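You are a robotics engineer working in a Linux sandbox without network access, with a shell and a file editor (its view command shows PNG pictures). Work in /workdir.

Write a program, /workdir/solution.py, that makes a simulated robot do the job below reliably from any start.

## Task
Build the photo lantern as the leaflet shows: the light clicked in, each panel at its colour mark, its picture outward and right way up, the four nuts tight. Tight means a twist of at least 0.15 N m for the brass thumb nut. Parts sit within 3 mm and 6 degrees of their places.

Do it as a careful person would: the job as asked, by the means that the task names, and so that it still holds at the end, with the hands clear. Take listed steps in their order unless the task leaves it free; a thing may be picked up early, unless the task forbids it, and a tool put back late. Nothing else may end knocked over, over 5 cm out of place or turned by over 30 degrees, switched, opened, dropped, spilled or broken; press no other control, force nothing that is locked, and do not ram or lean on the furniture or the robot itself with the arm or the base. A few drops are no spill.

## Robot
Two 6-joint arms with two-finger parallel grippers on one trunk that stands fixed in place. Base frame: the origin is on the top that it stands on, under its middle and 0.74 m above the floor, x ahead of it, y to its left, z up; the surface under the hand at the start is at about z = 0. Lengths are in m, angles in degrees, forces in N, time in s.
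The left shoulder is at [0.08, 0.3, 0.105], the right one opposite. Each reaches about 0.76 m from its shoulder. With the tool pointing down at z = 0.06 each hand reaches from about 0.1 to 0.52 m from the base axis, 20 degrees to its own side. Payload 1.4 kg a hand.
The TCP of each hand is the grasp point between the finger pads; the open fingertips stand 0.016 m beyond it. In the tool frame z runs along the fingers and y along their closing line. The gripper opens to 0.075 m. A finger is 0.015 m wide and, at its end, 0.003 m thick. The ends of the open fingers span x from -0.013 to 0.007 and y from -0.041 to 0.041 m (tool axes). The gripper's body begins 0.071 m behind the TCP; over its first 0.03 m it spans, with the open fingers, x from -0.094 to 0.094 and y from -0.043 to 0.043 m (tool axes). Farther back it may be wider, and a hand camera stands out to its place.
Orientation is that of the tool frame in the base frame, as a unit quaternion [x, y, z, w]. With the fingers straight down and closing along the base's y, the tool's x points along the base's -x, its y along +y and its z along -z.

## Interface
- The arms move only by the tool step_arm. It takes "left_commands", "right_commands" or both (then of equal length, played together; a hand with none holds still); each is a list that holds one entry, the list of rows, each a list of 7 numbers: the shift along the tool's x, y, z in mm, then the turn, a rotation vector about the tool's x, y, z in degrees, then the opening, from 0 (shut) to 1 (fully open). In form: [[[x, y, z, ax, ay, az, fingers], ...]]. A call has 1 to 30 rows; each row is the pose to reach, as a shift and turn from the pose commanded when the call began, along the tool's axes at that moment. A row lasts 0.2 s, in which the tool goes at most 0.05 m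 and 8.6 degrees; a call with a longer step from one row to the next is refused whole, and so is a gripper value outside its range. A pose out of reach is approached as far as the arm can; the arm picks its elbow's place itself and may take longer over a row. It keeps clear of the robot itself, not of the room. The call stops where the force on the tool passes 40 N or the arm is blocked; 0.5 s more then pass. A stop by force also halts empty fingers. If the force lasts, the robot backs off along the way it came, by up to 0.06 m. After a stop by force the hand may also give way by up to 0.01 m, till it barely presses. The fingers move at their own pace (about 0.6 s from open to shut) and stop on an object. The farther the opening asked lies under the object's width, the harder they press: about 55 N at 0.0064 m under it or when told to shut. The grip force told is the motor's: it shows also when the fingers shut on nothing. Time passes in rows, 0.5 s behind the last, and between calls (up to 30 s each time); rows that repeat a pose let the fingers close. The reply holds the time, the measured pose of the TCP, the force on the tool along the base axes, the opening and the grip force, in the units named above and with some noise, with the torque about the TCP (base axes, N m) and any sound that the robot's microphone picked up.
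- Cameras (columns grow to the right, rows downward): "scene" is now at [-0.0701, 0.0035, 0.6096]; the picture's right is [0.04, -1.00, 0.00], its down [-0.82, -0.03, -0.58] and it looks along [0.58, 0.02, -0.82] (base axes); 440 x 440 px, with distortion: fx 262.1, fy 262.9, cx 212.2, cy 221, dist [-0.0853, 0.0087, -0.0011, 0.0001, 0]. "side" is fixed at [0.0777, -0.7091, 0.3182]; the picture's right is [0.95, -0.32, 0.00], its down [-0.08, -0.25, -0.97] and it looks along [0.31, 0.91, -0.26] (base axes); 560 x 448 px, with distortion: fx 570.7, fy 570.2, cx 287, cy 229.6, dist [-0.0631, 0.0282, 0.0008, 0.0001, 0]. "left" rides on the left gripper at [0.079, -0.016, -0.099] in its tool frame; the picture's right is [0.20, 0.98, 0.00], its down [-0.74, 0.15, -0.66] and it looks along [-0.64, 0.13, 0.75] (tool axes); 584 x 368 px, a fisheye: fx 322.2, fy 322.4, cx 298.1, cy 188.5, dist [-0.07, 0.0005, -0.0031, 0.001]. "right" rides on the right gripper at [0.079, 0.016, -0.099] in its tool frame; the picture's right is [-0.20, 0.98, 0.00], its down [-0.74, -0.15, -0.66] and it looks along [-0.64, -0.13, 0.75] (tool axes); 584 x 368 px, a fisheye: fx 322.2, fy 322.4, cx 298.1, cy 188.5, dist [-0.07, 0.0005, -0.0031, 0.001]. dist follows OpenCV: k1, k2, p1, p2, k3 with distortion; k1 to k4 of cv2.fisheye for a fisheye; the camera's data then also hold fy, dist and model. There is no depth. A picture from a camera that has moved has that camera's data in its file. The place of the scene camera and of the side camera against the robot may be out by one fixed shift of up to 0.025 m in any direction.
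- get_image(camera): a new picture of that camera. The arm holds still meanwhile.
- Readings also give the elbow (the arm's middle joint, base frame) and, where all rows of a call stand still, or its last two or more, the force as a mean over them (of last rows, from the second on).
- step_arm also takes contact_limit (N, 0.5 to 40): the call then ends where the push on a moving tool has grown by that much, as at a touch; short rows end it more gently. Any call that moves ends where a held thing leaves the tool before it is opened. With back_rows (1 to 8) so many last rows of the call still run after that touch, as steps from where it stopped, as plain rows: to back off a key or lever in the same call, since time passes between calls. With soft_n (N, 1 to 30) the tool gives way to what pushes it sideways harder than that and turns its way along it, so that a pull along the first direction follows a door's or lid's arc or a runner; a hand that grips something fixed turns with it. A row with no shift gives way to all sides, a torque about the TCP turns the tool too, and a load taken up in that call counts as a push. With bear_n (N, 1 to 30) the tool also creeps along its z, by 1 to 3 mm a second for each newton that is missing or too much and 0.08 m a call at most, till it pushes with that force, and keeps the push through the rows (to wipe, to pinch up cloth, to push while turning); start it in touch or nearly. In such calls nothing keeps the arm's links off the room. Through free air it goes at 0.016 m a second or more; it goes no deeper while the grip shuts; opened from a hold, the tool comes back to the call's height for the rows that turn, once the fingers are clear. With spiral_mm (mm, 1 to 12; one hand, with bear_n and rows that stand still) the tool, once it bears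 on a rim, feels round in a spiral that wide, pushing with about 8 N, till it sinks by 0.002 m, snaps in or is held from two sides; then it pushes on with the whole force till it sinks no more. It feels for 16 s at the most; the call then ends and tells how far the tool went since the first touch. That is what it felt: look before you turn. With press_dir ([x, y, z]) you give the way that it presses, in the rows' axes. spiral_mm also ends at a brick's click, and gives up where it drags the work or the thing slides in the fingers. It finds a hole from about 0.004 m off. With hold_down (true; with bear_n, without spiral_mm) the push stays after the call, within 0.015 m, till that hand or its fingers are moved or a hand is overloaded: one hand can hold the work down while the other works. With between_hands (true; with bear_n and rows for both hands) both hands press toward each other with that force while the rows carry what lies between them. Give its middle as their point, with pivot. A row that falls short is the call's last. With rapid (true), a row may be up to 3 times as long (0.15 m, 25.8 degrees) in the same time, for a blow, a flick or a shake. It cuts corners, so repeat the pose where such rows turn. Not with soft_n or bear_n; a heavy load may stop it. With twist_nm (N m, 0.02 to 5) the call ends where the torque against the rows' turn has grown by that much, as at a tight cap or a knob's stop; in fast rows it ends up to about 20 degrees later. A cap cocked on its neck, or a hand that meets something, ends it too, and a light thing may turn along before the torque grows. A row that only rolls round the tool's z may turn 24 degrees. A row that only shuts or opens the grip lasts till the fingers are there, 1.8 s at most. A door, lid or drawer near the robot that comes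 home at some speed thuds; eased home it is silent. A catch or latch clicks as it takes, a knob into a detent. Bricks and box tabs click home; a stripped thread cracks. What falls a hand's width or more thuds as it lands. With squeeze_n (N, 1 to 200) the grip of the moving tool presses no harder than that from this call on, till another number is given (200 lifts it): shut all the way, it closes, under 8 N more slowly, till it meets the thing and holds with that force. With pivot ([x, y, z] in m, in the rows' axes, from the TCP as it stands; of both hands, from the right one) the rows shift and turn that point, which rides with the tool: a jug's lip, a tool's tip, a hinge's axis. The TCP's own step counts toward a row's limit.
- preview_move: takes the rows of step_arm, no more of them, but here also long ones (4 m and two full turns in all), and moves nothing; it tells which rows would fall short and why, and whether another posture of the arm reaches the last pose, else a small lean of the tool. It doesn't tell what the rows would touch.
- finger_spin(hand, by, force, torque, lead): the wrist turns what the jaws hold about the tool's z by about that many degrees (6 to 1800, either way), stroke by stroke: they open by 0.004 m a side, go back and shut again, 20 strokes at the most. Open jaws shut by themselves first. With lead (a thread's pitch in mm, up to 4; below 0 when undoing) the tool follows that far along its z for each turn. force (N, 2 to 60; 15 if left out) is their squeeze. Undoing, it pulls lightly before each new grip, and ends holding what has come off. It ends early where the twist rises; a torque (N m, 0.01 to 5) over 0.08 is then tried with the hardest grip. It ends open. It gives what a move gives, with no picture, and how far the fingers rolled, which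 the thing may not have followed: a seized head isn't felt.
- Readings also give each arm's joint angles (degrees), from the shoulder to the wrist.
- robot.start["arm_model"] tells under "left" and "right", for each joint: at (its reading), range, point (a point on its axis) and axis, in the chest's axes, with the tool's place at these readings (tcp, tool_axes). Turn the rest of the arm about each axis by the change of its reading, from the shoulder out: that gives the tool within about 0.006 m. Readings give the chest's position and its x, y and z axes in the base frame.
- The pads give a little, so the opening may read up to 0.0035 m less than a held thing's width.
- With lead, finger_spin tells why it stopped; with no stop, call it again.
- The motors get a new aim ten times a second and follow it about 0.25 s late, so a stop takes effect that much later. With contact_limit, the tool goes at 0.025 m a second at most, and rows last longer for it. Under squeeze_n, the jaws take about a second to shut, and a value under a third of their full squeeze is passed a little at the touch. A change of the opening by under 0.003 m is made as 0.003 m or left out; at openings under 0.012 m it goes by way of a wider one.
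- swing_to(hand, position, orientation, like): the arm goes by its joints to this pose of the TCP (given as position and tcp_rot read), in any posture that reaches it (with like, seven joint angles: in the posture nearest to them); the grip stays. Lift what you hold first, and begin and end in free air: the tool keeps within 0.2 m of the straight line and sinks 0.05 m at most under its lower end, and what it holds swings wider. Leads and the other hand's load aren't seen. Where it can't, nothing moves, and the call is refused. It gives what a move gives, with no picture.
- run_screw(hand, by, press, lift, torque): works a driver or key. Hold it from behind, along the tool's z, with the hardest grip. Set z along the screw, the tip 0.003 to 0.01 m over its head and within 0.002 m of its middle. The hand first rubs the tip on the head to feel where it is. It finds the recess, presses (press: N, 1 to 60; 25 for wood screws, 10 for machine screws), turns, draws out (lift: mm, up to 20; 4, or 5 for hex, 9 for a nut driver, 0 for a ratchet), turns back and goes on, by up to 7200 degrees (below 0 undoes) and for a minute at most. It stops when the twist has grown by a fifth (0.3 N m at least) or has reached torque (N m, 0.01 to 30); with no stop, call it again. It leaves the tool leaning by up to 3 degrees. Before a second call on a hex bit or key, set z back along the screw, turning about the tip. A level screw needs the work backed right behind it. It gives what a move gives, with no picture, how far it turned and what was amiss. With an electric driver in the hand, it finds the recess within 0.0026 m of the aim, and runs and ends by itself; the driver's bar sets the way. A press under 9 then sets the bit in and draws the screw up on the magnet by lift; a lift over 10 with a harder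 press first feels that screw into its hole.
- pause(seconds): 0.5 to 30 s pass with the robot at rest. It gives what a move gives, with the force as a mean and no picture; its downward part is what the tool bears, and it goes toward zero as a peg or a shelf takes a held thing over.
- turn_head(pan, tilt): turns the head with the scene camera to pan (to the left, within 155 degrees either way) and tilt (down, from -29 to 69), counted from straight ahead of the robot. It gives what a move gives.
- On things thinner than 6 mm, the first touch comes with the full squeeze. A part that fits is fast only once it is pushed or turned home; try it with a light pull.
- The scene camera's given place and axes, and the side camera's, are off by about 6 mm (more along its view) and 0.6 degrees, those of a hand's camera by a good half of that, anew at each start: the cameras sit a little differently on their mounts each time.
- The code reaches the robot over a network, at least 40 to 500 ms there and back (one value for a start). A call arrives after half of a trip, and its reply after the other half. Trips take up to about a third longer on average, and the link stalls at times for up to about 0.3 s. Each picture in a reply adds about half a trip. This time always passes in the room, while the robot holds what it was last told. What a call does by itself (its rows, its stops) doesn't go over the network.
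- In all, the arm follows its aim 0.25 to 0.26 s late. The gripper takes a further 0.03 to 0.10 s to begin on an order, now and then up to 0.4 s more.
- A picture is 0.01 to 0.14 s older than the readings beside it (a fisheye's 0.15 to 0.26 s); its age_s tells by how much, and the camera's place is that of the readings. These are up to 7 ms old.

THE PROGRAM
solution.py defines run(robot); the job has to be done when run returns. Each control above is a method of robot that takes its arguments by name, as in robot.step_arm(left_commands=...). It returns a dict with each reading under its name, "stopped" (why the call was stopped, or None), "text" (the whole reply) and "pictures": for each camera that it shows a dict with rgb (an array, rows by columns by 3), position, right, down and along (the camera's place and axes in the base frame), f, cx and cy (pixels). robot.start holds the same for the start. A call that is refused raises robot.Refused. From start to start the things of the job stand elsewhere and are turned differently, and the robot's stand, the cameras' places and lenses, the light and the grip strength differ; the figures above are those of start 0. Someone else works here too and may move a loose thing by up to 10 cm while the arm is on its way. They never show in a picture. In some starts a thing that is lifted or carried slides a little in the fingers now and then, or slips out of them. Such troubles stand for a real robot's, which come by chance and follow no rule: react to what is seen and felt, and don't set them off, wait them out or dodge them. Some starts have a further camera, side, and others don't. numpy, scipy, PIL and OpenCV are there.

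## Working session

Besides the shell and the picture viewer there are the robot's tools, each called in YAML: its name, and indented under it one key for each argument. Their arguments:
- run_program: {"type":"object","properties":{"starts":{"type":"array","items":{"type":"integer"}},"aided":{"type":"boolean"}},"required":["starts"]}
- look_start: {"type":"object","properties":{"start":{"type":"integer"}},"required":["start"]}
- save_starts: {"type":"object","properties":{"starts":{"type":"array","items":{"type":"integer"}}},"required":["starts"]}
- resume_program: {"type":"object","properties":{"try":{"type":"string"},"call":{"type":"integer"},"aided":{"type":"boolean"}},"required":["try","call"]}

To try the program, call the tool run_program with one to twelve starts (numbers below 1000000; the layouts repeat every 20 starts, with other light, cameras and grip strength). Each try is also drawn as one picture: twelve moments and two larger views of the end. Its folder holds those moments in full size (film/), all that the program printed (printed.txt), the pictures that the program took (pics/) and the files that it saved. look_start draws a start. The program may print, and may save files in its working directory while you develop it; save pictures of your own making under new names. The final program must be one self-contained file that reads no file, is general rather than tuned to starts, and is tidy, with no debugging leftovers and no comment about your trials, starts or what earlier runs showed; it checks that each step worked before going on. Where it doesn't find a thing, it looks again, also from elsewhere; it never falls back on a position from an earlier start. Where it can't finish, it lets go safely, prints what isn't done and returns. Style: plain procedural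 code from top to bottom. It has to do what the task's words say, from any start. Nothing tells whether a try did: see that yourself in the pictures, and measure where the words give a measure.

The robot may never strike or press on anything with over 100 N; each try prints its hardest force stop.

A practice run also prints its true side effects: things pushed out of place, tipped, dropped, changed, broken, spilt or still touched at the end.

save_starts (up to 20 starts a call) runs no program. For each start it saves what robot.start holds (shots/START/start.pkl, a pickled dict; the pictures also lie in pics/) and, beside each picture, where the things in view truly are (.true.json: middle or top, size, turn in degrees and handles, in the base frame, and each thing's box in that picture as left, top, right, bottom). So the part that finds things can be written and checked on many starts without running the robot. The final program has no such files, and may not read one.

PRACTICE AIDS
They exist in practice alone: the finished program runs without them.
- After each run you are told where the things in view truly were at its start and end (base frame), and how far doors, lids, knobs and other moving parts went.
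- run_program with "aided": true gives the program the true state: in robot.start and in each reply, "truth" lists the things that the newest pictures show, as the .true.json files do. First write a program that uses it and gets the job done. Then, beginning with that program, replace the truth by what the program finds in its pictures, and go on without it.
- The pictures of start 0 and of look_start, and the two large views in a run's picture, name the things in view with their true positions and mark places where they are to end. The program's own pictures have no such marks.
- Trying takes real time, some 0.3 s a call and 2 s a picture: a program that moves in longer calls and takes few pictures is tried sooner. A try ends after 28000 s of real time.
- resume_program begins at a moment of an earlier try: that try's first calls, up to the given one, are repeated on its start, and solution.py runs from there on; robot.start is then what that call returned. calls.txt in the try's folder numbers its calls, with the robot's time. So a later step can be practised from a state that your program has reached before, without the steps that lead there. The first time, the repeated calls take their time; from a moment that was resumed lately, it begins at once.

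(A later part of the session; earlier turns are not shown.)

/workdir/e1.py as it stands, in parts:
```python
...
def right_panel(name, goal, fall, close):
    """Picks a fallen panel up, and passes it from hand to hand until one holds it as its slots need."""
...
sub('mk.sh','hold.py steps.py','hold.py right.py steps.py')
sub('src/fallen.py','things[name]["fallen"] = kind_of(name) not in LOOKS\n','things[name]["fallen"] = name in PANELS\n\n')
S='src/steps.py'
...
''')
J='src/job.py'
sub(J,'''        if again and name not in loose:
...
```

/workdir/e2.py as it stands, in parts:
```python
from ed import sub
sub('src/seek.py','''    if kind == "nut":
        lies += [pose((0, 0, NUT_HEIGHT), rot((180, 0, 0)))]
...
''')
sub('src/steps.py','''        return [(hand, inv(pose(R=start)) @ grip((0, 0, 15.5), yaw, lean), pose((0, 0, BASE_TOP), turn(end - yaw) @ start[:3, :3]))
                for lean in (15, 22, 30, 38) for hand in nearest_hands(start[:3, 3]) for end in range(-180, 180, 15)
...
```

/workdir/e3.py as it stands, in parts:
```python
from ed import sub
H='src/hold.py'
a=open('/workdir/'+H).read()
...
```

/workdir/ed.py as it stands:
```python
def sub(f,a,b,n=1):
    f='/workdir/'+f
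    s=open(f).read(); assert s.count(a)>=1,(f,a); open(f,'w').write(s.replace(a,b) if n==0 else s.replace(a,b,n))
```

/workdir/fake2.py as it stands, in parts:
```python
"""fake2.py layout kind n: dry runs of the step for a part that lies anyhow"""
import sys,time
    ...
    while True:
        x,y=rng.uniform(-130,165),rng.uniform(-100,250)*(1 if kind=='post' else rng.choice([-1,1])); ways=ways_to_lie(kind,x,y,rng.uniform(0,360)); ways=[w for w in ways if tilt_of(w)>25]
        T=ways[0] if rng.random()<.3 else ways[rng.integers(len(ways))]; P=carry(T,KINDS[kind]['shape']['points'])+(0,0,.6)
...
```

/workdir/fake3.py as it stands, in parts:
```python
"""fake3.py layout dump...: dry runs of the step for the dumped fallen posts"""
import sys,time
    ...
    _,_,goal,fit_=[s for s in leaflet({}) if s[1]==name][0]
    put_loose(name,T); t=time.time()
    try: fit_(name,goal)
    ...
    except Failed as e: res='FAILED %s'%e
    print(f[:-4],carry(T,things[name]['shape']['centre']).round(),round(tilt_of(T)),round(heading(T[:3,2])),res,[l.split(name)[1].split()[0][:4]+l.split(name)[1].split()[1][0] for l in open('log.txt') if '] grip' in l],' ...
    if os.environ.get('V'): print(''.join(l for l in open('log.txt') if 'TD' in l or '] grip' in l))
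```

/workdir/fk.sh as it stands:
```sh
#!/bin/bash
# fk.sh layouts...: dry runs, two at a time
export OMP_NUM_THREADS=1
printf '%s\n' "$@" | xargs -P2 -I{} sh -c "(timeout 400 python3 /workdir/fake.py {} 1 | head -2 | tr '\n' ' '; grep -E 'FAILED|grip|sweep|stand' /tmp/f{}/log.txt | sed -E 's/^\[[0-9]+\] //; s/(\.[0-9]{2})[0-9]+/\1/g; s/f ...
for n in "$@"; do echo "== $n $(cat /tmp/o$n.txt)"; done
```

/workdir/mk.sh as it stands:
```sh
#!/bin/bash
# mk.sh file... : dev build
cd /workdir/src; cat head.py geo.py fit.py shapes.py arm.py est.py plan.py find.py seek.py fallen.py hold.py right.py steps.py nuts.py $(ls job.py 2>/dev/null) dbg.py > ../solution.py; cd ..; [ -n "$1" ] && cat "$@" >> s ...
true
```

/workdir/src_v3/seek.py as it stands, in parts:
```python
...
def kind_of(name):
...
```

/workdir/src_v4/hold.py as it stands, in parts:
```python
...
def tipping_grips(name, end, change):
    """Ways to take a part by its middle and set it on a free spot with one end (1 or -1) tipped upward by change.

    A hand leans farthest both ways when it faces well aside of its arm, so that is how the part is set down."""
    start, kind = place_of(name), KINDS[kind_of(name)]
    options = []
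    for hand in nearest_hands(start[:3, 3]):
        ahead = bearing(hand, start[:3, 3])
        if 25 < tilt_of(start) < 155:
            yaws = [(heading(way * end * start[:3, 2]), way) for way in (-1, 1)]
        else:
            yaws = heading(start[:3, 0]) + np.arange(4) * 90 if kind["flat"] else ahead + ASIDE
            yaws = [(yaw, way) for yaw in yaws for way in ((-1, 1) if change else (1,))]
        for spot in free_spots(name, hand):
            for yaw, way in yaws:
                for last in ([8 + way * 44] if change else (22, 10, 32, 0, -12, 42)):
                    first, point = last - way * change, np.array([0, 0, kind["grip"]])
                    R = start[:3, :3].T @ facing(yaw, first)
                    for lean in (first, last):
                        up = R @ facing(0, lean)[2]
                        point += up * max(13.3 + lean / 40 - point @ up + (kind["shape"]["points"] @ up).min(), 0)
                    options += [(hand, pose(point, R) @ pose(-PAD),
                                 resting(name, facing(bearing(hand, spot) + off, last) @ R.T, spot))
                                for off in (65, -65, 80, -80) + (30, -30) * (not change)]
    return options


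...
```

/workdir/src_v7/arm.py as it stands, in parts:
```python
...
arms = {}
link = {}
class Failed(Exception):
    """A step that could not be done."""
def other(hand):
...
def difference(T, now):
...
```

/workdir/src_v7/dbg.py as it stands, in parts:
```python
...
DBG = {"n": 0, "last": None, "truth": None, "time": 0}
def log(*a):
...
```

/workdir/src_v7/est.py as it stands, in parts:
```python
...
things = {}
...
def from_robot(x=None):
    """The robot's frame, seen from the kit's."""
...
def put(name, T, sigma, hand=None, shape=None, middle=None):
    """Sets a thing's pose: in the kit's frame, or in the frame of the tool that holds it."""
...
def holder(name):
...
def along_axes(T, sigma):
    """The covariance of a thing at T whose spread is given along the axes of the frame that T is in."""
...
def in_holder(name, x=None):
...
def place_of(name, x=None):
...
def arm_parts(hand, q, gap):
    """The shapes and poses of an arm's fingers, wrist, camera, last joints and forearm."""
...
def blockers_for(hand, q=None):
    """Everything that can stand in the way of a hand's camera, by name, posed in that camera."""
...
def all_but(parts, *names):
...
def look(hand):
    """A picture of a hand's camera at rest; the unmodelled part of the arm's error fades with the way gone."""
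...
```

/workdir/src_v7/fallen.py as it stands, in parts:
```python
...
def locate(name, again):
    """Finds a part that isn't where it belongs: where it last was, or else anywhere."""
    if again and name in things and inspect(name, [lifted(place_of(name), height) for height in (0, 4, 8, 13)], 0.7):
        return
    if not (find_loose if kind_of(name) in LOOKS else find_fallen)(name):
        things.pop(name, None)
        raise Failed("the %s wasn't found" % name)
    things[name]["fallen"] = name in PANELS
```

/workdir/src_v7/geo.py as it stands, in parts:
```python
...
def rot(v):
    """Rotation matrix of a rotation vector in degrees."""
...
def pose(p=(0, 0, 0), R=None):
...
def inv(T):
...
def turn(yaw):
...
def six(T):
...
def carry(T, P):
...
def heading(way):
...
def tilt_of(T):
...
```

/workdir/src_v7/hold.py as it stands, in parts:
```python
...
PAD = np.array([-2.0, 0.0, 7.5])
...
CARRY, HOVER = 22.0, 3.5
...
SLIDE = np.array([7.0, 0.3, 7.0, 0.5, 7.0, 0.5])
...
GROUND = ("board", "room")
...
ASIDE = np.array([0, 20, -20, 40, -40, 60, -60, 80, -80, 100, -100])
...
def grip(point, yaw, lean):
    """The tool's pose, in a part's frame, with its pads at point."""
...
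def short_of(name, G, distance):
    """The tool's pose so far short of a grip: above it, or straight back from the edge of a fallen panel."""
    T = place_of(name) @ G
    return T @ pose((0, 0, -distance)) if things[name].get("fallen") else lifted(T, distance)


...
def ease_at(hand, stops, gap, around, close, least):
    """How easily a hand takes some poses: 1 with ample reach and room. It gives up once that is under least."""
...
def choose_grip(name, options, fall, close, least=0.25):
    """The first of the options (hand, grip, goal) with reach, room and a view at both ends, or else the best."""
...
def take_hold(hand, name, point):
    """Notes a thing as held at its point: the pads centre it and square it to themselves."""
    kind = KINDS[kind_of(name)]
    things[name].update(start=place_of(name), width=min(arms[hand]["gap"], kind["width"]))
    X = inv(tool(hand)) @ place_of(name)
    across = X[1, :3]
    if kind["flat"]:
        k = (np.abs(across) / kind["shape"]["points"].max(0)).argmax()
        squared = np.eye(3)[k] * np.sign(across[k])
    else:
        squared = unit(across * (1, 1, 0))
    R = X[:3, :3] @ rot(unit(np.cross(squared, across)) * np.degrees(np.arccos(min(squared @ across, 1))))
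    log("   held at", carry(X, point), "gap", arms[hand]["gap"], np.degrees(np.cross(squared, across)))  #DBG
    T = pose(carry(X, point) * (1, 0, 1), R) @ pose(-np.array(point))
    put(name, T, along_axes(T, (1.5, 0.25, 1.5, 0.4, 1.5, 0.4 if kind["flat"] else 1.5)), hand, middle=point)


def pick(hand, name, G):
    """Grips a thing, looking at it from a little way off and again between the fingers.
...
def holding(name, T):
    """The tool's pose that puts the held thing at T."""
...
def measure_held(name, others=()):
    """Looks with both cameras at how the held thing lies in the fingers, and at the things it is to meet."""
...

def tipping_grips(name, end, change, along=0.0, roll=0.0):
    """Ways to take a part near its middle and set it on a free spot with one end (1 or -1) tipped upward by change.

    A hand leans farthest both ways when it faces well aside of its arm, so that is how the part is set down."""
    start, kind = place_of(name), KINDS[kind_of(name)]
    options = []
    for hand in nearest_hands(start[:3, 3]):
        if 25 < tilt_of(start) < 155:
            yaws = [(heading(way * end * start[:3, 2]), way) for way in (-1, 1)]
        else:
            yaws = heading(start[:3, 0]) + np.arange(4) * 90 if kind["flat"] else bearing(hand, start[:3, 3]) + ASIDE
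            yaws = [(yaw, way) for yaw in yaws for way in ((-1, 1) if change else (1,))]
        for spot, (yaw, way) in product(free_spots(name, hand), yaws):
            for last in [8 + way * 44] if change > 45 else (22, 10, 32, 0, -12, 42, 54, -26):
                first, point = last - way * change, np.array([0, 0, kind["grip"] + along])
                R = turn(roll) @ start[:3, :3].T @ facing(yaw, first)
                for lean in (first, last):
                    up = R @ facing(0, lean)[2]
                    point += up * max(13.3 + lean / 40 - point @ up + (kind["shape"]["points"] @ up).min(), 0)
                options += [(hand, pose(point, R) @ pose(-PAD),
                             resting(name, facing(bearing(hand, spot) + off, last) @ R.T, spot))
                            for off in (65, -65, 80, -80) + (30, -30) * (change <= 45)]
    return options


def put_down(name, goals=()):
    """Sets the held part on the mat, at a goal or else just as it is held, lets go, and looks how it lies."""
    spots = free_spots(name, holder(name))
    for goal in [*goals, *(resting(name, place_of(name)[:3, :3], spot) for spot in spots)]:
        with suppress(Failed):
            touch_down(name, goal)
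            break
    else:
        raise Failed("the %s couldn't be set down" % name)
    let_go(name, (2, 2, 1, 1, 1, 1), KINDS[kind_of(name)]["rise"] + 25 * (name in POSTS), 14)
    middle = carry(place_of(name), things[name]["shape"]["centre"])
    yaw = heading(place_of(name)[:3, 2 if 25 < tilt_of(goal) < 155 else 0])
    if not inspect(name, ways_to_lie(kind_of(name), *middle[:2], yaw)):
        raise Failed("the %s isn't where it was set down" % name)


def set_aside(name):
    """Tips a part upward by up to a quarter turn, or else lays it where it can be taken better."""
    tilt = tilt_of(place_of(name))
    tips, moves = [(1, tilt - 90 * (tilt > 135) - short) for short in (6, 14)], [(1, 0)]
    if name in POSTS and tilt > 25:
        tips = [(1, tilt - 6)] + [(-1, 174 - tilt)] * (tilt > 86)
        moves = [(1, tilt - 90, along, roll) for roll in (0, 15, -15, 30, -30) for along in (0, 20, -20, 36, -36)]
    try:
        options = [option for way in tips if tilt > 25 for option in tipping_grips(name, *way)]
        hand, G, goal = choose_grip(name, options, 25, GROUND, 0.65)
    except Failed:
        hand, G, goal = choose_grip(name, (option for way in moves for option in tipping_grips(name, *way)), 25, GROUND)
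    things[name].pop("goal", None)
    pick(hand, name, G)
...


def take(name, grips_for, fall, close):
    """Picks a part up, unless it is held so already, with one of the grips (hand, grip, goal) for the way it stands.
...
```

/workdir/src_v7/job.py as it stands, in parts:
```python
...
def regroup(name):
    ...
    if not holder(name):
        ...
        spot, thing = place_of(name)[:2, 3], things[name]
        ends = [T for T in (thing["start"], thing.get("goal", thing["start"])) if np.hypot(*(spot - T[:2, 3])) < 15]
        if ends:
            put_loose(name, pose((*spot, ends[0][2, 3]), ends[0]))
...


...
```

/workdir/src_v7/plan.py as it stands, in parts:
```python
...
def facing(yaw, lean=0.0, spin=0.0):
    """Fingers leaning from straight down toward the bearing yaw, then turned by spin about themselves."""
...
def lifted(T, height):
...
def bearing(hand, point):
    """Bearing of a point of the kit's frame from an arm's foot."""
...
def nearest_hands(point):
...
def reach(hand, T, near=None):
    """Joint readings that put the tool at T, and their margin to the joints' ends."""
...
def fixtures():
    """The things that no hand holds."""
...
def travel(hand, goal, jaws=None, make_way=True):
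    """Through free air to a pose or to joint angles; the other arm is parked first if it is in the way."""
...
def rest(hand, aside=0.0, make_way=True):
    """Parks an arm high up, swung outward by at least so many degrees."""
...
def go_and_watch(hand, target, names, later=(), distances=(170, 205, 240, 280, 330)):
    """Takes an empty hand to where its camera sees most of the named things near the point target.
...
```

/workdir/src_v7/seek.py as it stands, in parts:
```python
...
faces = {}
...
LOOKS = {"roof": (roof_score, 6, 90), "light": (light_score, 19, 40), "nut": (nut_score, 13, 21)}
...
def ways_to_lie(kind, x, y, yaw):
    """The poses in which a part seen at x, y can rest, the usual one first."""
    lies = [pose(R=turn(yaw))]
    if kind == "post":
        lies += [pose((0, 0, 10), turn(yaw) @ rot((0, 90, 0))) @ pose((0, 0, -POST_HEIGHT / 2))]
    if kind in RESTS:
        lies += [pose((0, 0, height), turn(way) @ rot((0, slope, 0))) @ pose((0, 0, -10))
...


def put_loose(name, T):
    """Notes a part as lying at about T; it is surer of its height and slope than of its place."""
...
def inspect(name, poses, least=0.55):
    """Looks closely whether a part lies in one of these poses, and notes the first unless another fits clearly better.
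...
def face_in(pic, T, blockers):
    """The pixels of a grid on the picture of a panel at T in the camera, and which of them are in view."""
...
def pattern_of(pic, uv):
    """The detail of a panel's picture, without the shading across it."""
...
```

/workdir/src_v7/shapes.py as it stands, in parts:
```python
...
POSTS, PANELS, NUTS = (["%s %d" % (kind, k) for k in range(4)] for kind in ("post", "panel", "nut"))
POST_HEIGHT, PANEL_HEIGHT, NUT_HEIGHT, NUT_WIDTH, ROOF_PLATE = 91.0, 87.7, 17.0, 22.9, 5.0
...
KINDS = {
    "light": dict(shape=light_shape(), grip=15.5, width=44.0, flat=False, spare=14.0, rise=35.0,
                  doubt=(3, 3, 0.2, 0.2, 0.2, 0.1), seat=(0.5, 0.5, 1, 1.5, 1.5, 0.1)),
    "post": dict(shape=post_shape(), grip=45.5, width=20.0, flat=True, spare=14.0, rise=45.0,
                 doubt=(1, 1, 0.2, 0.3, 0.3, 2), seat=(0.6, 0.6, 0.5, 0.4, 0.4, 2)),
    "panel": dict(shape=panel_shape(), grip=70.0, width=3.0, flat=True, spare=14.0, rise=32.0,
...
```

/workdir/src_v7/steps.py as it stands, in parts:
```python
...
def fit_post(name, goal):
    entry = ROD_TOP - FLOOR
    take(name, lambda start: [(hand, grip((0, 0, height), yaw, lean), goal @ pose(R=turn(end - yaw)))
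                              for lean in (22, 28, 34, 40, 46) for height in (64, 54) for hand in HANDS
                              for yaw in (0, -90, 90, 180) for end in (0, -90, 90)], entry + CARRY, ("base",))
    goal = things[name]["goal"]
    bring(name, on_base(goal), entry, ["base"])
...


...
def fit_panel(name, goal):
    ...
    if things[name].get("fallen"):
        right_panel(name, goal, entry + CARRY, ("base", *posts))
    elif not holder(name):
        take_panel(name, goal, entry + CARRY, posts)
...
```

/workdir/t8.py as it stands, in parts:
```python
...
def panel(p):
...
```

```bash
cd /workdir && cat > src/right.py <<'EOF'
# ---------------------------------------------------------------- bringing a fallen post or panel the right way up

def middle_of(name):
    return pose(things[name]["shape"]["centre"])


def flips_of(name):
    """The four ways in which a post or a panel fills the same outline."""
    return [middle_of(name) @ pose(R=rot(half_turn)) @ inv(middle_of(name)) for half_turn in 180 * np.eye(4, 3)]


def note_flipped(name, flip):
    X = in_holder(name) @ flip
    put(name, X, along_axes(X, SLIDE / 7), holder(name), middle=carry(inv(X), PAD))


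def edge_grips(name, edges, depth, tip=0.0):
    """Grips so deep over these edges of a panel (0 is its top, 2 its foot), with the fingers tipped out of its plane."""
    return [middle_of(name) @ pose(R=rot((90 * k, 0, 0)))
            @ pose((0, along, (PANEL_HEIGHT / 2, 38.4)[k % 2] - depth), facing(yaw, lean) @ rot((tip, 0, 0))) @ pose(-PAD)
            for lean in (0, 25, -25, 50, -50) for along in (0, 24, -24) for k in edges for yaw in (90, -90)
            if along * lean * yaw <= 0]


def cross_grips(name, places, shorts=(0,), roll=0.0):
    """Grips across a post, so far from its middle and so far short of its axis, rolled off its faces."""
    return [middle_of(name) @ pose((0, 0, along), facing(side + roll, lean, spin)) @ pose(-PAD - (0, 0, short))
            for short in shorts for along in places for lean in (90, 70, 110, 50, 130, 25, 155)
            for side in range(0, 360, 90) for spin in (0, 180)]


def pick_fallen(name):
    """Takes a post across, or a panel by an edge that stands free; it swings square to the fingers as it is lifted."""
    start = place_of(name)
    if name in POSTS:
        grips = [G for roll in (0, 20, -20, 40, -40) for G in cross_grips(name, (-28, 28, -12, 12), (0, 4, 8), roll)
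                 if (start @ G)[2, 2] < -0.7]
    else:
        grips = [G for tip in (0, 15, -15, 30, -30, 45, -45) for G in edge_grips(name, range(4), 9, tip)
                 if (start @ G)[2, 2] < -0.45 and (start @ G)[2, 1] * tip >= 0]
    options = [(hand, G, lifted(start, 30)) for G in grips for hand in nearest_hands(start[:3, 3])]
    hand, G, _ = choose_grip(name, options, 20, GROUND, 0.45)
    pick(hand, name, G)


def meeting_point(height):
    return carry(from_robot(), (280, 0, height))


def likeness(name, pic, T, blockers):
    """How much the face of a panel at T in a camera looks as it did in its stand, up to 1."""
    uv, shown = face_in(pic, T, blockers)
    pattern = pattern_of(pic, uv)
    return max([0.0] + [np.corrcoef(pattern[shown & known], before[shown & known])[0, 1]
                        for before, known in faces[name] if (shown & known).sum() > 300])


def orient(name):
    """Shows the held panel's faces to the other hand's camera, and learns where its picture's top is."""
    hand, spot, flips = holder(name), meeting_point(190), flips_of(name)
    scores = np.zeros(len(flips))
    for lean, spin in product((80, 65), (90, -90)):
        rest(other(hand))
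        travel(hand, pose(spot, facing(bearing(hand, spot), lean, spin)) @ pose((0, 0, -40)))
        go_and_watch(other(hand), (place_of(name) @ middle_of(name))[:3, 3], [name])
        measure_held(name)
        pic, parts = look(other(hand)), blockers_for(other(hand))
        scores = np.maximum(scores, [likeness(name, pic, parts[name][1] @ flip, all_but(parts, name)) for flip in flips])
        log("orient", scores)  #DBG
        if scores.max() > max(0.5, np.sort(scores)[-2] + 0.15):
            return note_flipped(name, flips[scores.argmax()])
    raise Failed("the picture on the %s wasn't recognised" % name)


def hand_over(name, choices):
    """Passes the held part to the other hand, by the best of the choices (ease, grip, goal); False if it can't."""
    giver, spot, kind = holder(name), meeting_point(250), KINDS[kind_of(name)]
    taker, around = other(giver), fixtures()
    gap, back = kind["width"] + kind["spare"], pose((0, 0, -kind["rise"] - 3))
    poses = np.array([pose(spot, R) for R in Rotation.random(2500, random_state=0).as_matrix()]) @ inv(middle_of(name))
    ahead = {hand: facing(bearing(hand, spot), 60)[:, 2] for hand in HANDS}
    best = (0.4, None)
    for most, G, goal in choices:
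        comfort = np.minimum((poses @ G)[:, :3, 2] @ ahead[taker], poses[:, :3, :3] @ in_holder(name)[2, :3] @ ahead[giver])
        for T in poses[np.argsort(-comfort)[:25]]:
            held, score = holding(name, T), most
            if score > best[0]:
                score = min(score, ease_at(giver, [held, held @ back], gap, around, (), best[0]))
            if score > best[0]:
                both = {**around, **dict(enumerate(arm_parts(giver, reach(giver, held)[0], gap)))}
                score = min(score, ease_at(taker, [T @ G, T @ G @ back], gap, both, (), best[0]))
            if score > best[0]:
                best = (score, (G, T, goal))
    log("hand over", giver, best[0], best[1] and (six(best[1][1]), best[1][0][:3, 3]))  #DBG
    if best[1] is None:
        return False
    G, T, goal = best[1]
    rest(taker)
    travel(giver, holding(name, T))
    measure_held(name)
    pick(taker, name, G)
    things[name].update(goal=goal, fallen=goal is None)
    return True


def right_up(name, options, fall, close):
    """Picks a fallen part up, and passes it from hand to hand until it is held as one of the options has it."""
    kind = KINDS[kind_of(name)]
    if not holder(name):
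        pick_fallen(name)
    if name in PANELS:
        orient(name)
    for _ in range(4):
        if name in POSTS and carry(inv(in_holder(name)), PAD)[2] > POST_HEIGHT / 2:
            note_flipped(name, flips_of(name)[0])
        room = (kind["width"] + 12, fixtures(), close, 0.25)
        eases = [(ease_at(hand, [lifted(goal @ G, z) for z in (0, fall / 2, fall)], *room), G, goal)
                 for hand, G, goal in options if hand != holder(name)]
        if hand_over(name, [(0.25 + 0.75 * ease, G, goal) for ease, G, goal in eases if ease > 0.25]):
            return
        between = cross_grips(name, (34,)) if name in POSTS else edge_grips(name, (2, 1, 3), 14)
        if not hand_over(name, [(1, G, None) for G in between]):
            break
    raise Failed("the %s couldn't be turned the right way up" % name)


EOF
python3 - <<'EOF'
from ed import sub
sub('src/steps.py','''    take(name, lambda start: [(hand, grip((0, 0, height), yaw, lean), goal @ pose(R=turn(end - yaw)))
                              for lean in (22, 28, 34, 40, 46) for height in (64, 54) for hand in HANDS
                              for yaw in (0, -90, 90, 180) for end in (0, -90, 90)], entry + CARRY, ("base",))
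''','''    options = [(hand, grip((0, 0, height), yaw, lean), goal @ pose(R=turn(end - yaw)))
               for lean in (22, 28, 34, 40, 46) for height in (64, 54) for hand in HANDS
               for yaw in (0, -90, 90, 180) for end in (0, -90, 90)]
    if things[name].get("fallen"):
        right_up(name, options, entry + CARRY, ("base",))
    elif not holder(name):
        hand, G, things[name]["goal"] = choose_grip(name, options, entry + CARRY, ("base",))
        pick(hand, name, G)
''')
sub('src/steps.py','''        right_panel(name, goal, entry + CARRY, ("base", *posts))
''','''        options = [(hand, grip((0, 0, PANEL_HEIGHT - 16), yaw, lean), goal)
                   for lean in (30, 36, 42, 48, 55) for hand in HANDS for yaw in (90, -90)]
        right_up(name, options, entry + CARRY, ("base", *posts))
''')
sub('src/fallen.py','''    if again and name in things and inspect(name, [lifted(place_of(name), height) for height in (0, 4, 8, 13)], 0.7):
        return
    if not (find_loose if kind_of(name) in LOOKS else find_fallen)(name):
        things.pop(name, None)
        raise Failed("the %s wasn't found" % name)
    things[name]["fallen"] = name in PANELS
''','''    stayed = again and name in things and inspect(name, [lifted(place_of(name), z) for z in (0, 4, 8, 13)], 0.7)
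    if not stayed and not (find_loose if kind_of(name) in LOOKS else find_fallen)(name):
        things.pop(name, None)
        raise Failed("the %s wasn't found" % name)
    if kind_of(name) not in LOOKS:
        off = difference(place_of(name), link["before"][1])
        things[name]["fallen"] = np.linalg.norm(off[:3]) > 20 or np.linalg.norm(off[3:]) > 12
''')
sub('src/hold.py','''    things[name].update(start=place_of(name), width=min(arms[hand]["gap"], kind["width"]))
''','''    things[name]["width"] = min(arms[hand]["gap"], kind["width"])
    if not holder(name):
        things[name]["start"] = place_of(name)
''')
sub('src/hold.py','''above it, or straight back from the edge of a fallen panel."""''','''above it, or straight back from a fallen part."""''')
sub('src/hold.py','''def tipping_grips(name, end, change, along=0.0, roll=0.0):
    """Ways to take a part near its middle and set it on a free spot with one end (1 or -1) tipped upward by change.
''','''def tipping_grips(name, change):
    """Ways to take a round part and set it on a free spot with its top tipped upward by change.
''')
sub('src/hold.py','''heading(way * end * start[:3, 2])''','''heading(way * start[:3, 2])''')
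sub('src/hold.py','''            yaws = heading(start[:3, 0]) + np.arange(4) * 90 if kind["flat"] else bearing(hand, start[:3, 3]) + ASIDE
            yaws = [(yaw, way) for yaw in yaws for way in ((-1, 1) if change else (1,))]
''','''            yaws = [(yaw, way) for yaw in bearing(hand, start[:3, 3]) + ASIDE for way in ((-1, 1) if change else (1,))]
''')
sub('src/hold.py','''kind["grip"] + along])
                R = turn(roll) @ start''','''kind["grip"]])
                R = start''')
sub('src/hold.py','''KINDS[kind_of(name)]["rise"] + 25 * (name in POSTS), 14)''','''KINDS[kind_of(name)]["rise"], 14)''')
sub('src/hold.py','''    tips, moves = [(1, tilt - 90 * (tilt > 135) - short) for short in (6, 14)], [(1, 0)]
    if name in POSTS and tilt > 25:
        tips = [(1, tilt - 6)] + [(-1, 174 - tilt)] * (tilt > 86)
        moves = [(1, tilt - 90, along, roll) for roll in (0, 15, -15, 30, -30) for along in (0, 20, -20, 36, -36)]
    try:
        options = [option for way in tips if tilt > 25 for option in tipping_grips(name, *way)]
        hand, G, goal = choose_grip(name, options, 25, GROUND, 0.65)
    except Failed:
        hand, G, goal = choose_grip(name, (option for way in moves for option in tipping_grips(name, *way)), 25, GROUND)
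''','''    try:
        options = [option for short in (6, 14) if tilt > 25 for option in tipping_grips(name, tilt - 90 * (tilt > 135) - short)]
        hand, G, goal = choose_grip(name, options, 25, GROUND, 0.65)
    except Failed:
        hand, G, goal = choose_grip(name, tipping_grips(name, 0), 25, GROUND)
''')
sub('src/seek.py','''    if kind == "post":
        lies += [pose((0, 0, 10), turn(yaw) @ rot((0, 90, 0))) @ pose((0, 0, -POST_HEIGHT / 2))]
''','')
sub('src/job.py','''        ends = [T for T in (thing["start"], thing.get("goal", thing["start"])) if np.hypot(*(spot - T[:2, 3])) < 15]
''','''        ends = [T for T in (thing["start"], thing.get("goal")) if T is not None and np.hypot(*(spot - T[:2, 3])) < 15]
''')
EOF
grep -n "MIDDLE\|FLIPS\|right_panel\|pick_by_edge" src/[a-df-z]*.py src/est.py; grep -n "KINDS\[.*\"grip\"\|kind\[\"grip\"\]" src/*.py; cat src/nuts.py | sed -n 1,138p
```

```text
src/hold.py:348:                first, point = last - way * change, np.array([0, 0, kind["grip"]])
# ---------------------------------------------------------------- the nuts

KNURL = np.array([0, 0, 14.0])
PITCH = 0.8
# The twist (N m) that a nut is given, well over the 0.15 that it needs.
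TIGHT = 0.32
LANTERN = ("board", "base", "roof", *POSTS, *PANELS)


def at_rod(rod, height, yaw, lean):
    """The tool's pose with its pads on the knurl of a nut whose foot is at this height on a rod."""
    return on_base(pose((*rod, height))) @ grip(KNURL, yaw, lean)


def widest_sweep(hand, name, rod):
    """The stances (bearing, lean) of the longest clockwise stroke that a hand can make round a rod."""
    around = {key: part for key, part in fixtures().items() if key != name}
    best = []
    for lean in (24, 30, 18, 36, 42):
        sweep = []
        for yaw in bearing(hand, rod) + np.arange(75, -76, -10):
            free = ease_at(hand, [at_rod(rod, ROOF_TOP + 2, yaw, lean)], NUT_WIDTH + 10, around, LANTERN, 0.9) > 0.9
            sweep = sweep + [(yaw, lean)] if free else []
            best = max(best, sweep, key=len)
        if len(best) > 13:
            break
    return np.array(best)


def arc(hand, rod, height, first, last, step, near):
    path = []
    for yaw, lean in np.linspace(first, last, int(np.linalg.norm(last - first) / step) + 2)[1:]:
        near = need(hand, at_rod(rod, height, yaw, lean), near)
        path.append(near)
    return path


def stance(hand):
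    """The bearing and the lean of a hand's fingers."""
    T = tool_at(hand, arms[hand]["goal"])
    ahead = np.cross(T[:3, 1], (0, 0, 1))
    return np.array([heading(ahead), np.degrees(np.arctan2(T[:3, 2] @ ahead, -T[2, 2]))])


def stroke(hand, rod, height, first, last):
    """Opens the fingers, swings them back round the rod to first, grips and turns to last."""
    here = [arms[hand]["goal"]] * 2
    now = first + wrap(stance(hand) - first)
    back = arc(hand, rod, height, now, first, 17, here[0])
    forth = arc(hand, rod, height, first, last, 14, back[-1])
    jaws = [NUT_WIDTH + 10] * (len(here + back) + 1) + [NUT_WIDTH - 4.5] * (len(forth) + 2)
    play(hand, lead_along(hand, here + back + back[-1:] * 3 + forth), jaws, rapid=True)


def firm_stroke(hand, rod, first, last, twist):
    """Turns a nut in short steps with the hardest grip; True once it resists with this twist."""
    set_jaws(hand, NUT_WIDTH + 10)
    follow(hand, arc(hand, rod, ROOF_TOP, first + wrap(stance(hand) - first), first, 7, arms[hand]["goal"]))
    set_jaws(hand, 0)
    for q in arc(hand, rod, ROOF_TOP, first, last, 5, arms[hand]["goal"]):
        follow(hand, [q])
        log_stroke(hand, "f")  #DBG
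        if arms[hand]["torque"][2] > twist:
            return True
    return False


def set_nut(name, goal):
    """Sets a nut on its rod, collar down, and starts it on the thread."""
    entry, rod = ROD_TOP - ROOF_TOP, goal[:2, 3]
    take(name, lambda start: [(hand, grip(KNURL, yaw, lean), pose((*rod, ROOF_TOP), turn(bearing(hand, rod) + end - yaw)))
                              for lean in (24, 30, 18, 36, 42, 12) for hand in nearest_hands(start[:3, 3])
                              for end in (25, 0, 55) for yaw in bearing(hand, start[:3, 3]) + ASIDE - rvec(start)[2]],
         entry + CARRY, (*LANTERN, "room"))
    hand, goal = holder(name), things[name]["goal"]
    turned = [reach(hand, holding(name, on_base(goal) @ pose(R=turn(-angle))))[0] for angle in (30, 60)]
    bring(name, on_base(goal), entry, ["base", "roof"], turned)
    loosen("base", BASE_PLAY)
    enter(name, lambda: on_base(goal, entry), [(0, 0, 0)], (0.6, 0.6), 7, 2, ["roof"])
    height = place_of(name)[2, 3]
    path = [arms[hand]["goal"]]
    for angle in range(6, 61, 6):
        q, margin = reach(hand, holding(name, on_base(pose((*rod, height - 3), turn(-angle) @ goal[:3, :3]))), path[-1])
        if margin < 2:
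            break
        path.append(q)
    follow(hand, path)
    let_go(name, np.ones(6), 26)


def nut_height(name, hand):
    """How far a nut on its rod stands over the roof, seen by the other hand's camera."""
    loosen(name, (0.2, 0.2, 0.7, 0.2, 0.2, 0.1))
    if not observe([other(hand)], name, "roof"):
        log("   nut not seen")  #DBG
    log("   height", (inv(place_of("roof")) @ place_of(name))[2, 3] - ROOF_PLATE)  #DBG
    return (inv(place_of("roof")) @ place_of(name))[2, 3] - ROOF_PLATE


def tighten(name, rod):
    """Runs a nut down its rod, stroke by stroke, with the hand that turns it best."""
    near = min(HANDS, key=lambda hand: np.linalg.norm(tool(hand)[:2, 3] - rod))
    sweeps = {hand: widest_sweep(hand, name, rod) for hand in HANDS}
    hand = max(HANDS, key=lambda hand: len(sweeps[hand]) + 4.5 * (hand == near))
    if len(sweeps[hand]) < 5:
        raise Failed("there is no room to turn the %s" % name)
    first, last = sweeps[hand][[0, -1]]
    if hand != near:
        rest(near)
    height = place_of(name)[2, 3]
    travel(hand, at_rod(rod, height + 24, *(first + last) / 2), NUT_WIDTH + 22)
    later = [reach(hand, at_rod(rod, ROOF_TOP, *between))[0] for between in np.linspace(first, last, 5)]
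    go_and_watch(other(hand), np.array([*rod, height + 8]), [name, "roof"], later)
    observe(HANDS, name, "roof")
    for above in (10, 0):
        glide(hand, at_rod(rod, height + above, *(first + last) / 2), 6, NUT_WIDTH + 12)
        learn_sag(hand, 0.8)
    log("sweep", hand, first, last, nut_truth())  #DBG
    drop = PITCH * (first - last)[0] / 360
    twists = []
    for _ in range(6):
        for _ in range(int(max(nut_height(name, hand), 0) / drop + 1.3)):
            stroke(hand, rod, max(place_of(name)[2, 3] - 1.5, ROOF_TOP), first, last)
            twists.append(arms[hand]["torque"][2])
            things[name]["pose"] = lifted(things[name]["pose"], -min(drop, place_of(name)[2, 3] - ROOF_TOP))
        log("   twists", np.array(twists), nut_truth())  #DBG
        if nut_height(name, hand) < 0.7 and firm_stroke(hand, rod, first, last, np.median(twists[:8]) + TIGHT):
            break
    else:
        raise Failed("the %s didn't get tight" % name)
    ease(hand)
    set_jaws(hand, NUT_WIDTH + 12)
    draw_off(hand, 24)
    if not sits(name, pose((*rod, ROOF_TOP)), 1.8):
        raise Failed("the %s isn't down on the roof" % name)
    after_tight(name)  #DBG
```

```bash
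cd /workdir && python3 - <<'EOF'
from ed import sub
sub('src/fallen.py','''    if kind_of(name) not in LOOKS:
        off = difference(place_of(name), link["before"][1])
        things[name]["fallen"] = np.linalg.norm(off[:3]) > 20 or np.linalg.norm(off[3:]) > 12
''','''    if kind_of(name) not in LOOKS:
        elsewhere = not stayed and np.abs(difference(place_of(name), link["before"][1])).max() > 20
        things[name]["fallen"] = things[name].get("fallen") or elsewhere or tilt_of(place_of(name)) > 12
''')
sub('fake3.py',"put_loose(name,T); t=time.time()","put_loose(name,T); things[name]['fallen']=True; t=time.time()")
sub('fake3.py',"for l in open('log.txt') if '] grip' in l],'%.0fs'","for l in open('log.txt') if '] grip' in l],[' '.join(l.split()[3:5])[:10] for l in open('log.txt') if 'hand over' in l],'%.0fs'")
sub('fake3.py',"'TD' in l or","'hand over' in l or")
sub('fake2.py',"put_loose(name,T); t=time.time()","put_loose(name,T); things[name]['fallen']=kind=='post'; t=time.time()")
sub('fake2.py',"ways=ways_to_lie(kind,x,y,rng.uniform(0,360));","ways=ways_to_lie(kind,x,y,rng.uniform(0,360)); ways=[w@pose((0,0,10),rot((0,90,0)))@pose((0,0,-45.5)) for w in ways] if kind=='post' else ways;")
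sub('fake2.py',"for l in open('log.txt') if '] grip' in l],'%.0fs'","for l in open('log.txt') if '] grip' in l],[' '.join(l.split()[3:5])[:10] for l in open('log.txt') if 'hand over' in l],'%.0fs'")
EOF
./mk.sh; export OMP_NUM_THREADS=1
(for s in 12 15 16 18; do python3 fake3.py $s $(cd fall; ls 023_start${s}_post*); done) > /tmp/a.txt 2>&1 &
(for s in 19 3 7 9; do python3 fake3.py $s $(cd fall; ls 023_start${s}_post*); done; python3 fake3.py 13 027_start113_post2.pkl) > /tmp/b.txt 2>&1; wait; cat /tmp/a.txt /tmp/b.txt
```

```text
023_start12_post1 [77. 83. 55.] 0 12 OK ['1.0l'] ['left 1.0'] 4s
023_start12_post2 [123.  87.  21.] 91 -20 OK ['1.0l'] ['left 0.4', 'left 1', 'right 1.0'] 7s
023_start15_post2 [122. 128.  20.] 90 -7 OK ['0.78r'] ['right 1.0'] 9s
023_start16_post1 [ 54. -29.  72.] 5 -94 OK ['1.0l'] ['left 1.0'] 5s
023_start16_post2 [ 82. 150.  20.] 90 -82 OK ['1.0l'] ['left 1.0'] 8s
023_start18_post1 [137. 116.  20.] 91 49 OK ['0.77r'] ['right 0.55'] 23s
023_start19_post1 [ 36. 142.  21.] 90 104 OK ['0.67l'] ['left 1.0'] 10s
023_start3_post1 [177.  50.  12.] 90 -91 FAILED no way was found to hold the post 1 [] [] 7s
023_start7_post2 [125. 105.  19.] 92 -14 OK ['0.89l'] ['left 0.4', 'left 1', 'right 1.0'] 18s
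023_start9_post1 [ 92. 216.  55.] 23 5 FAILED the post 1 couldn't be turned the right way up ['1.0l'] ['left 0.4', 'left 0.4'] 33s
023_start9_post2 [123.  94.  19.] 90 -3 OK ['0.70l'] ['left 0.4', 'left 1', 'right 1.0'] 11s
027_start113_post2 [82. 44. 23.] 91 -72 OK ['1.0r'] ['right 1.0'] 9s
```

```bash
cd /workdir && python3 - <<'EOF'
from ed import sub
sub('src/right.py','''            for side in range(0, 360, 90) for spin in (0, 180)]''','''            for side in range(0, 360, 90) for spin in (0, 180) if along * (lean - 90) < 600]''')
EOF
./mk.sh; export OMP_NUM_THREADS=1
(python3 fake3.py 9 023_start9_post1.pkl; python3 fake2.py 2 post 8; python3 fake2.py 5 post 8) > /tmp/a.txt 2>&1 &
(python3 fake2.py 4 post 9; python3 fake2.py 0 post 8 ) > /tmp/b.txt 2>&1; wait; cat /tmp/a.txt /tmp/b.txt | cut -c1-170
```

```text
023_start9_post1 [ 92. 216.  55.] 23 5 OK ['0.98l'] ['left 0.587'] 15s
2 [-53.   4.  35.] 90 -67 OK ['0.86l'] ['left 0.410'] 27s
2 [-49. 130.  20.] 90 -158 OK ['1.0l'] ['left 0.813'] 18s
2 [ -2. 134.  20.] 90 152 OK ['1.0l'] ['left 0.4', 'left 0.780', 'right 1.0'] 20s
2 [-98. -63.  20.] 90 73 OK ['1.0l'] ['left 1.0'] 6s
2 [-100.  -86.   20.] 90 -107 OK ['1.0l'] ['left 1.0'] 6s
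2 [ 14. 117.  20.] 90 -179 OK ['1.0l'] ['left 1.0'] 5s
2 [-116.   36.   20.] 90 132 OK ['1.0l'] ['left 0.805'] 18s
2 [51. -0. 35.] 90 -33 OK ['0.47l'] ['left 0.4', 'left 1', 'right 1.0'] 28s
5 [107. 183.  20.] 90 -174 FAILED no way was found to hold the post 1 [] [] 5s
5 [ -2. 241.  20.] 90 -37 OK ['1.0l'] ['left 0.800'] 28s
5 [34. -5. 35.] 90 -43 FAILED no way was found to hold the post 1 [] [] 6s
5 [18. 53. 35.] 90 73 OK ['1.0l'] ['left 1.0'] 12s
5 [-37. -48.  35.] 90 -109 OK ['1.0l'] ['left 1.0'] 6s
5 [-59. 159.  20.] 90 -117 OK ['1.0l'] ['left 0.812'] 29s
5 [  7. -22.  35.] 90 -129 FAILED no way was found to hold the post 1 [] [] 6s
5 [ 80. 114.  20.] 90 -21 OK ['1.0l'] ['left 1.0'] 11s
4 [49. 32. 35.] 90 -71 OK ['0.53l'] ['left 0.784'] 30s
4 [127.  90.  20.] 90 -35 OK ['1.0r'] ['right 0.4', 'right 1', 'left 1.0'] 24s
4 [42. -6. 35.] 90 -25 OK ['0.61l'] ['left 1.0'] 12s
4 [-27. 240.  20.] 90 155 OK ['1.0l'] ['left 0.806'] 26s
4 [ 53. -17.  35.] 90 -178 OK ['1.0l'] ['left 1.0'] 7s
4 [60. 30. 35.] 90 180 OK ['1.0l'] ['left 1.0'] 7s
4 [-44.  45.  35.] 90 -33 OK ['1.0l'] ['left 1.0'] 5s
4 [112. 121.  20.] 90 3 FAILED no way was found to hold the post 1 [] [] 5s
4 [120.  19.  20.] 90 -91 OK ['1.0r'] ['right 1.0'] 7s
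0 [58. -6. 35.] 90 15 OK ['1.0l'] ['left 1.0'] 9s
0 [ 30. 227.  20.] 90 -66 OK ['1.0l'] ['left 1.0'] 6s
0 [123. -88.  20.] 90 -97 OK ['1.0l'] ['left 0.539'] 24s
0 [39. 13. 35.] 90 -146 OK ['0.59l'] ['left 1.0'] 13s
0 [129. -80.  20.] 90 121 OK ['0.45l'] ['left 1.0'] 11s
0 [-11. -31.  35.] 90 33 OK ['0.79l'] ['left 0.754'] 20s
0 [ 80. 226.  20.] 90 41 OK ['0.95l'] ['left 0.670'] 28s
0 [118. -77.  20.] 90 124 FAILED no way was found to hold the post 1 [] [] 7s
```

```bash
cd /workdir && sed -i "s/^MODES=.*/MODES=[('post',)]/" src/exp22.py && export OMP_NUM_THREADS=1 && ./mk.sh && ./fk.sh 0 5 2>&1 | tail -8; ./mk.sh src/exp22.py
```

```text
== 0 The lantern is built. time 1100 calls 713 light 1.0 left |post 1 1.0 left |post 2 1.0 left |post 0 1.0 left |post 3 1.0 left |panel 0 1.0 right |stand 1.0 [ -30. -125. 10. 0. 0. 130.14]|panel 2 1.0 right |stand 1.0 [ -30. -125. 10. 0. 0. -49.86]|panel 1 1.0 left |panel 3 1.0 right |roof 1.0 left |nut 0 1.0 right |sweep right 42. 114.69..-15.31|nut 1 1.0 right |sweep right 24. 106.86..-23.14|nut 2 1.0 right |sweep right 24. 123.69..-6.31|nut 3 1.0 right |sweep right 24. 126.33..-23.67|
== 5 The lantern is built. time 1129 calls 722 light 1.0 right |post 1 1.0 left |post 2 1.0 left |post 0 1.0 left |post 3 1.0 left |panel 0 1.0 right |stand 1.0 [ -30. -125. 10. 0. 0. 166.67]|panel 2 1.0 right |stand 1.0 [ -30. -125. 10. 0. 0. -13.33]|panel 1 1.0 left |panel 3 1.0 right |roof 1.0 right |nut 0 1.0 right |sweep right 30. 119.41..-10.59|nut 1 1.0 right |sweep right 24. 121.72..-28.28|nut 2 1.0 right |sweep right 24. 139.57..-10.43|nut 3 1.0 right |sweep right 24. 132.97..-17.03|
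```

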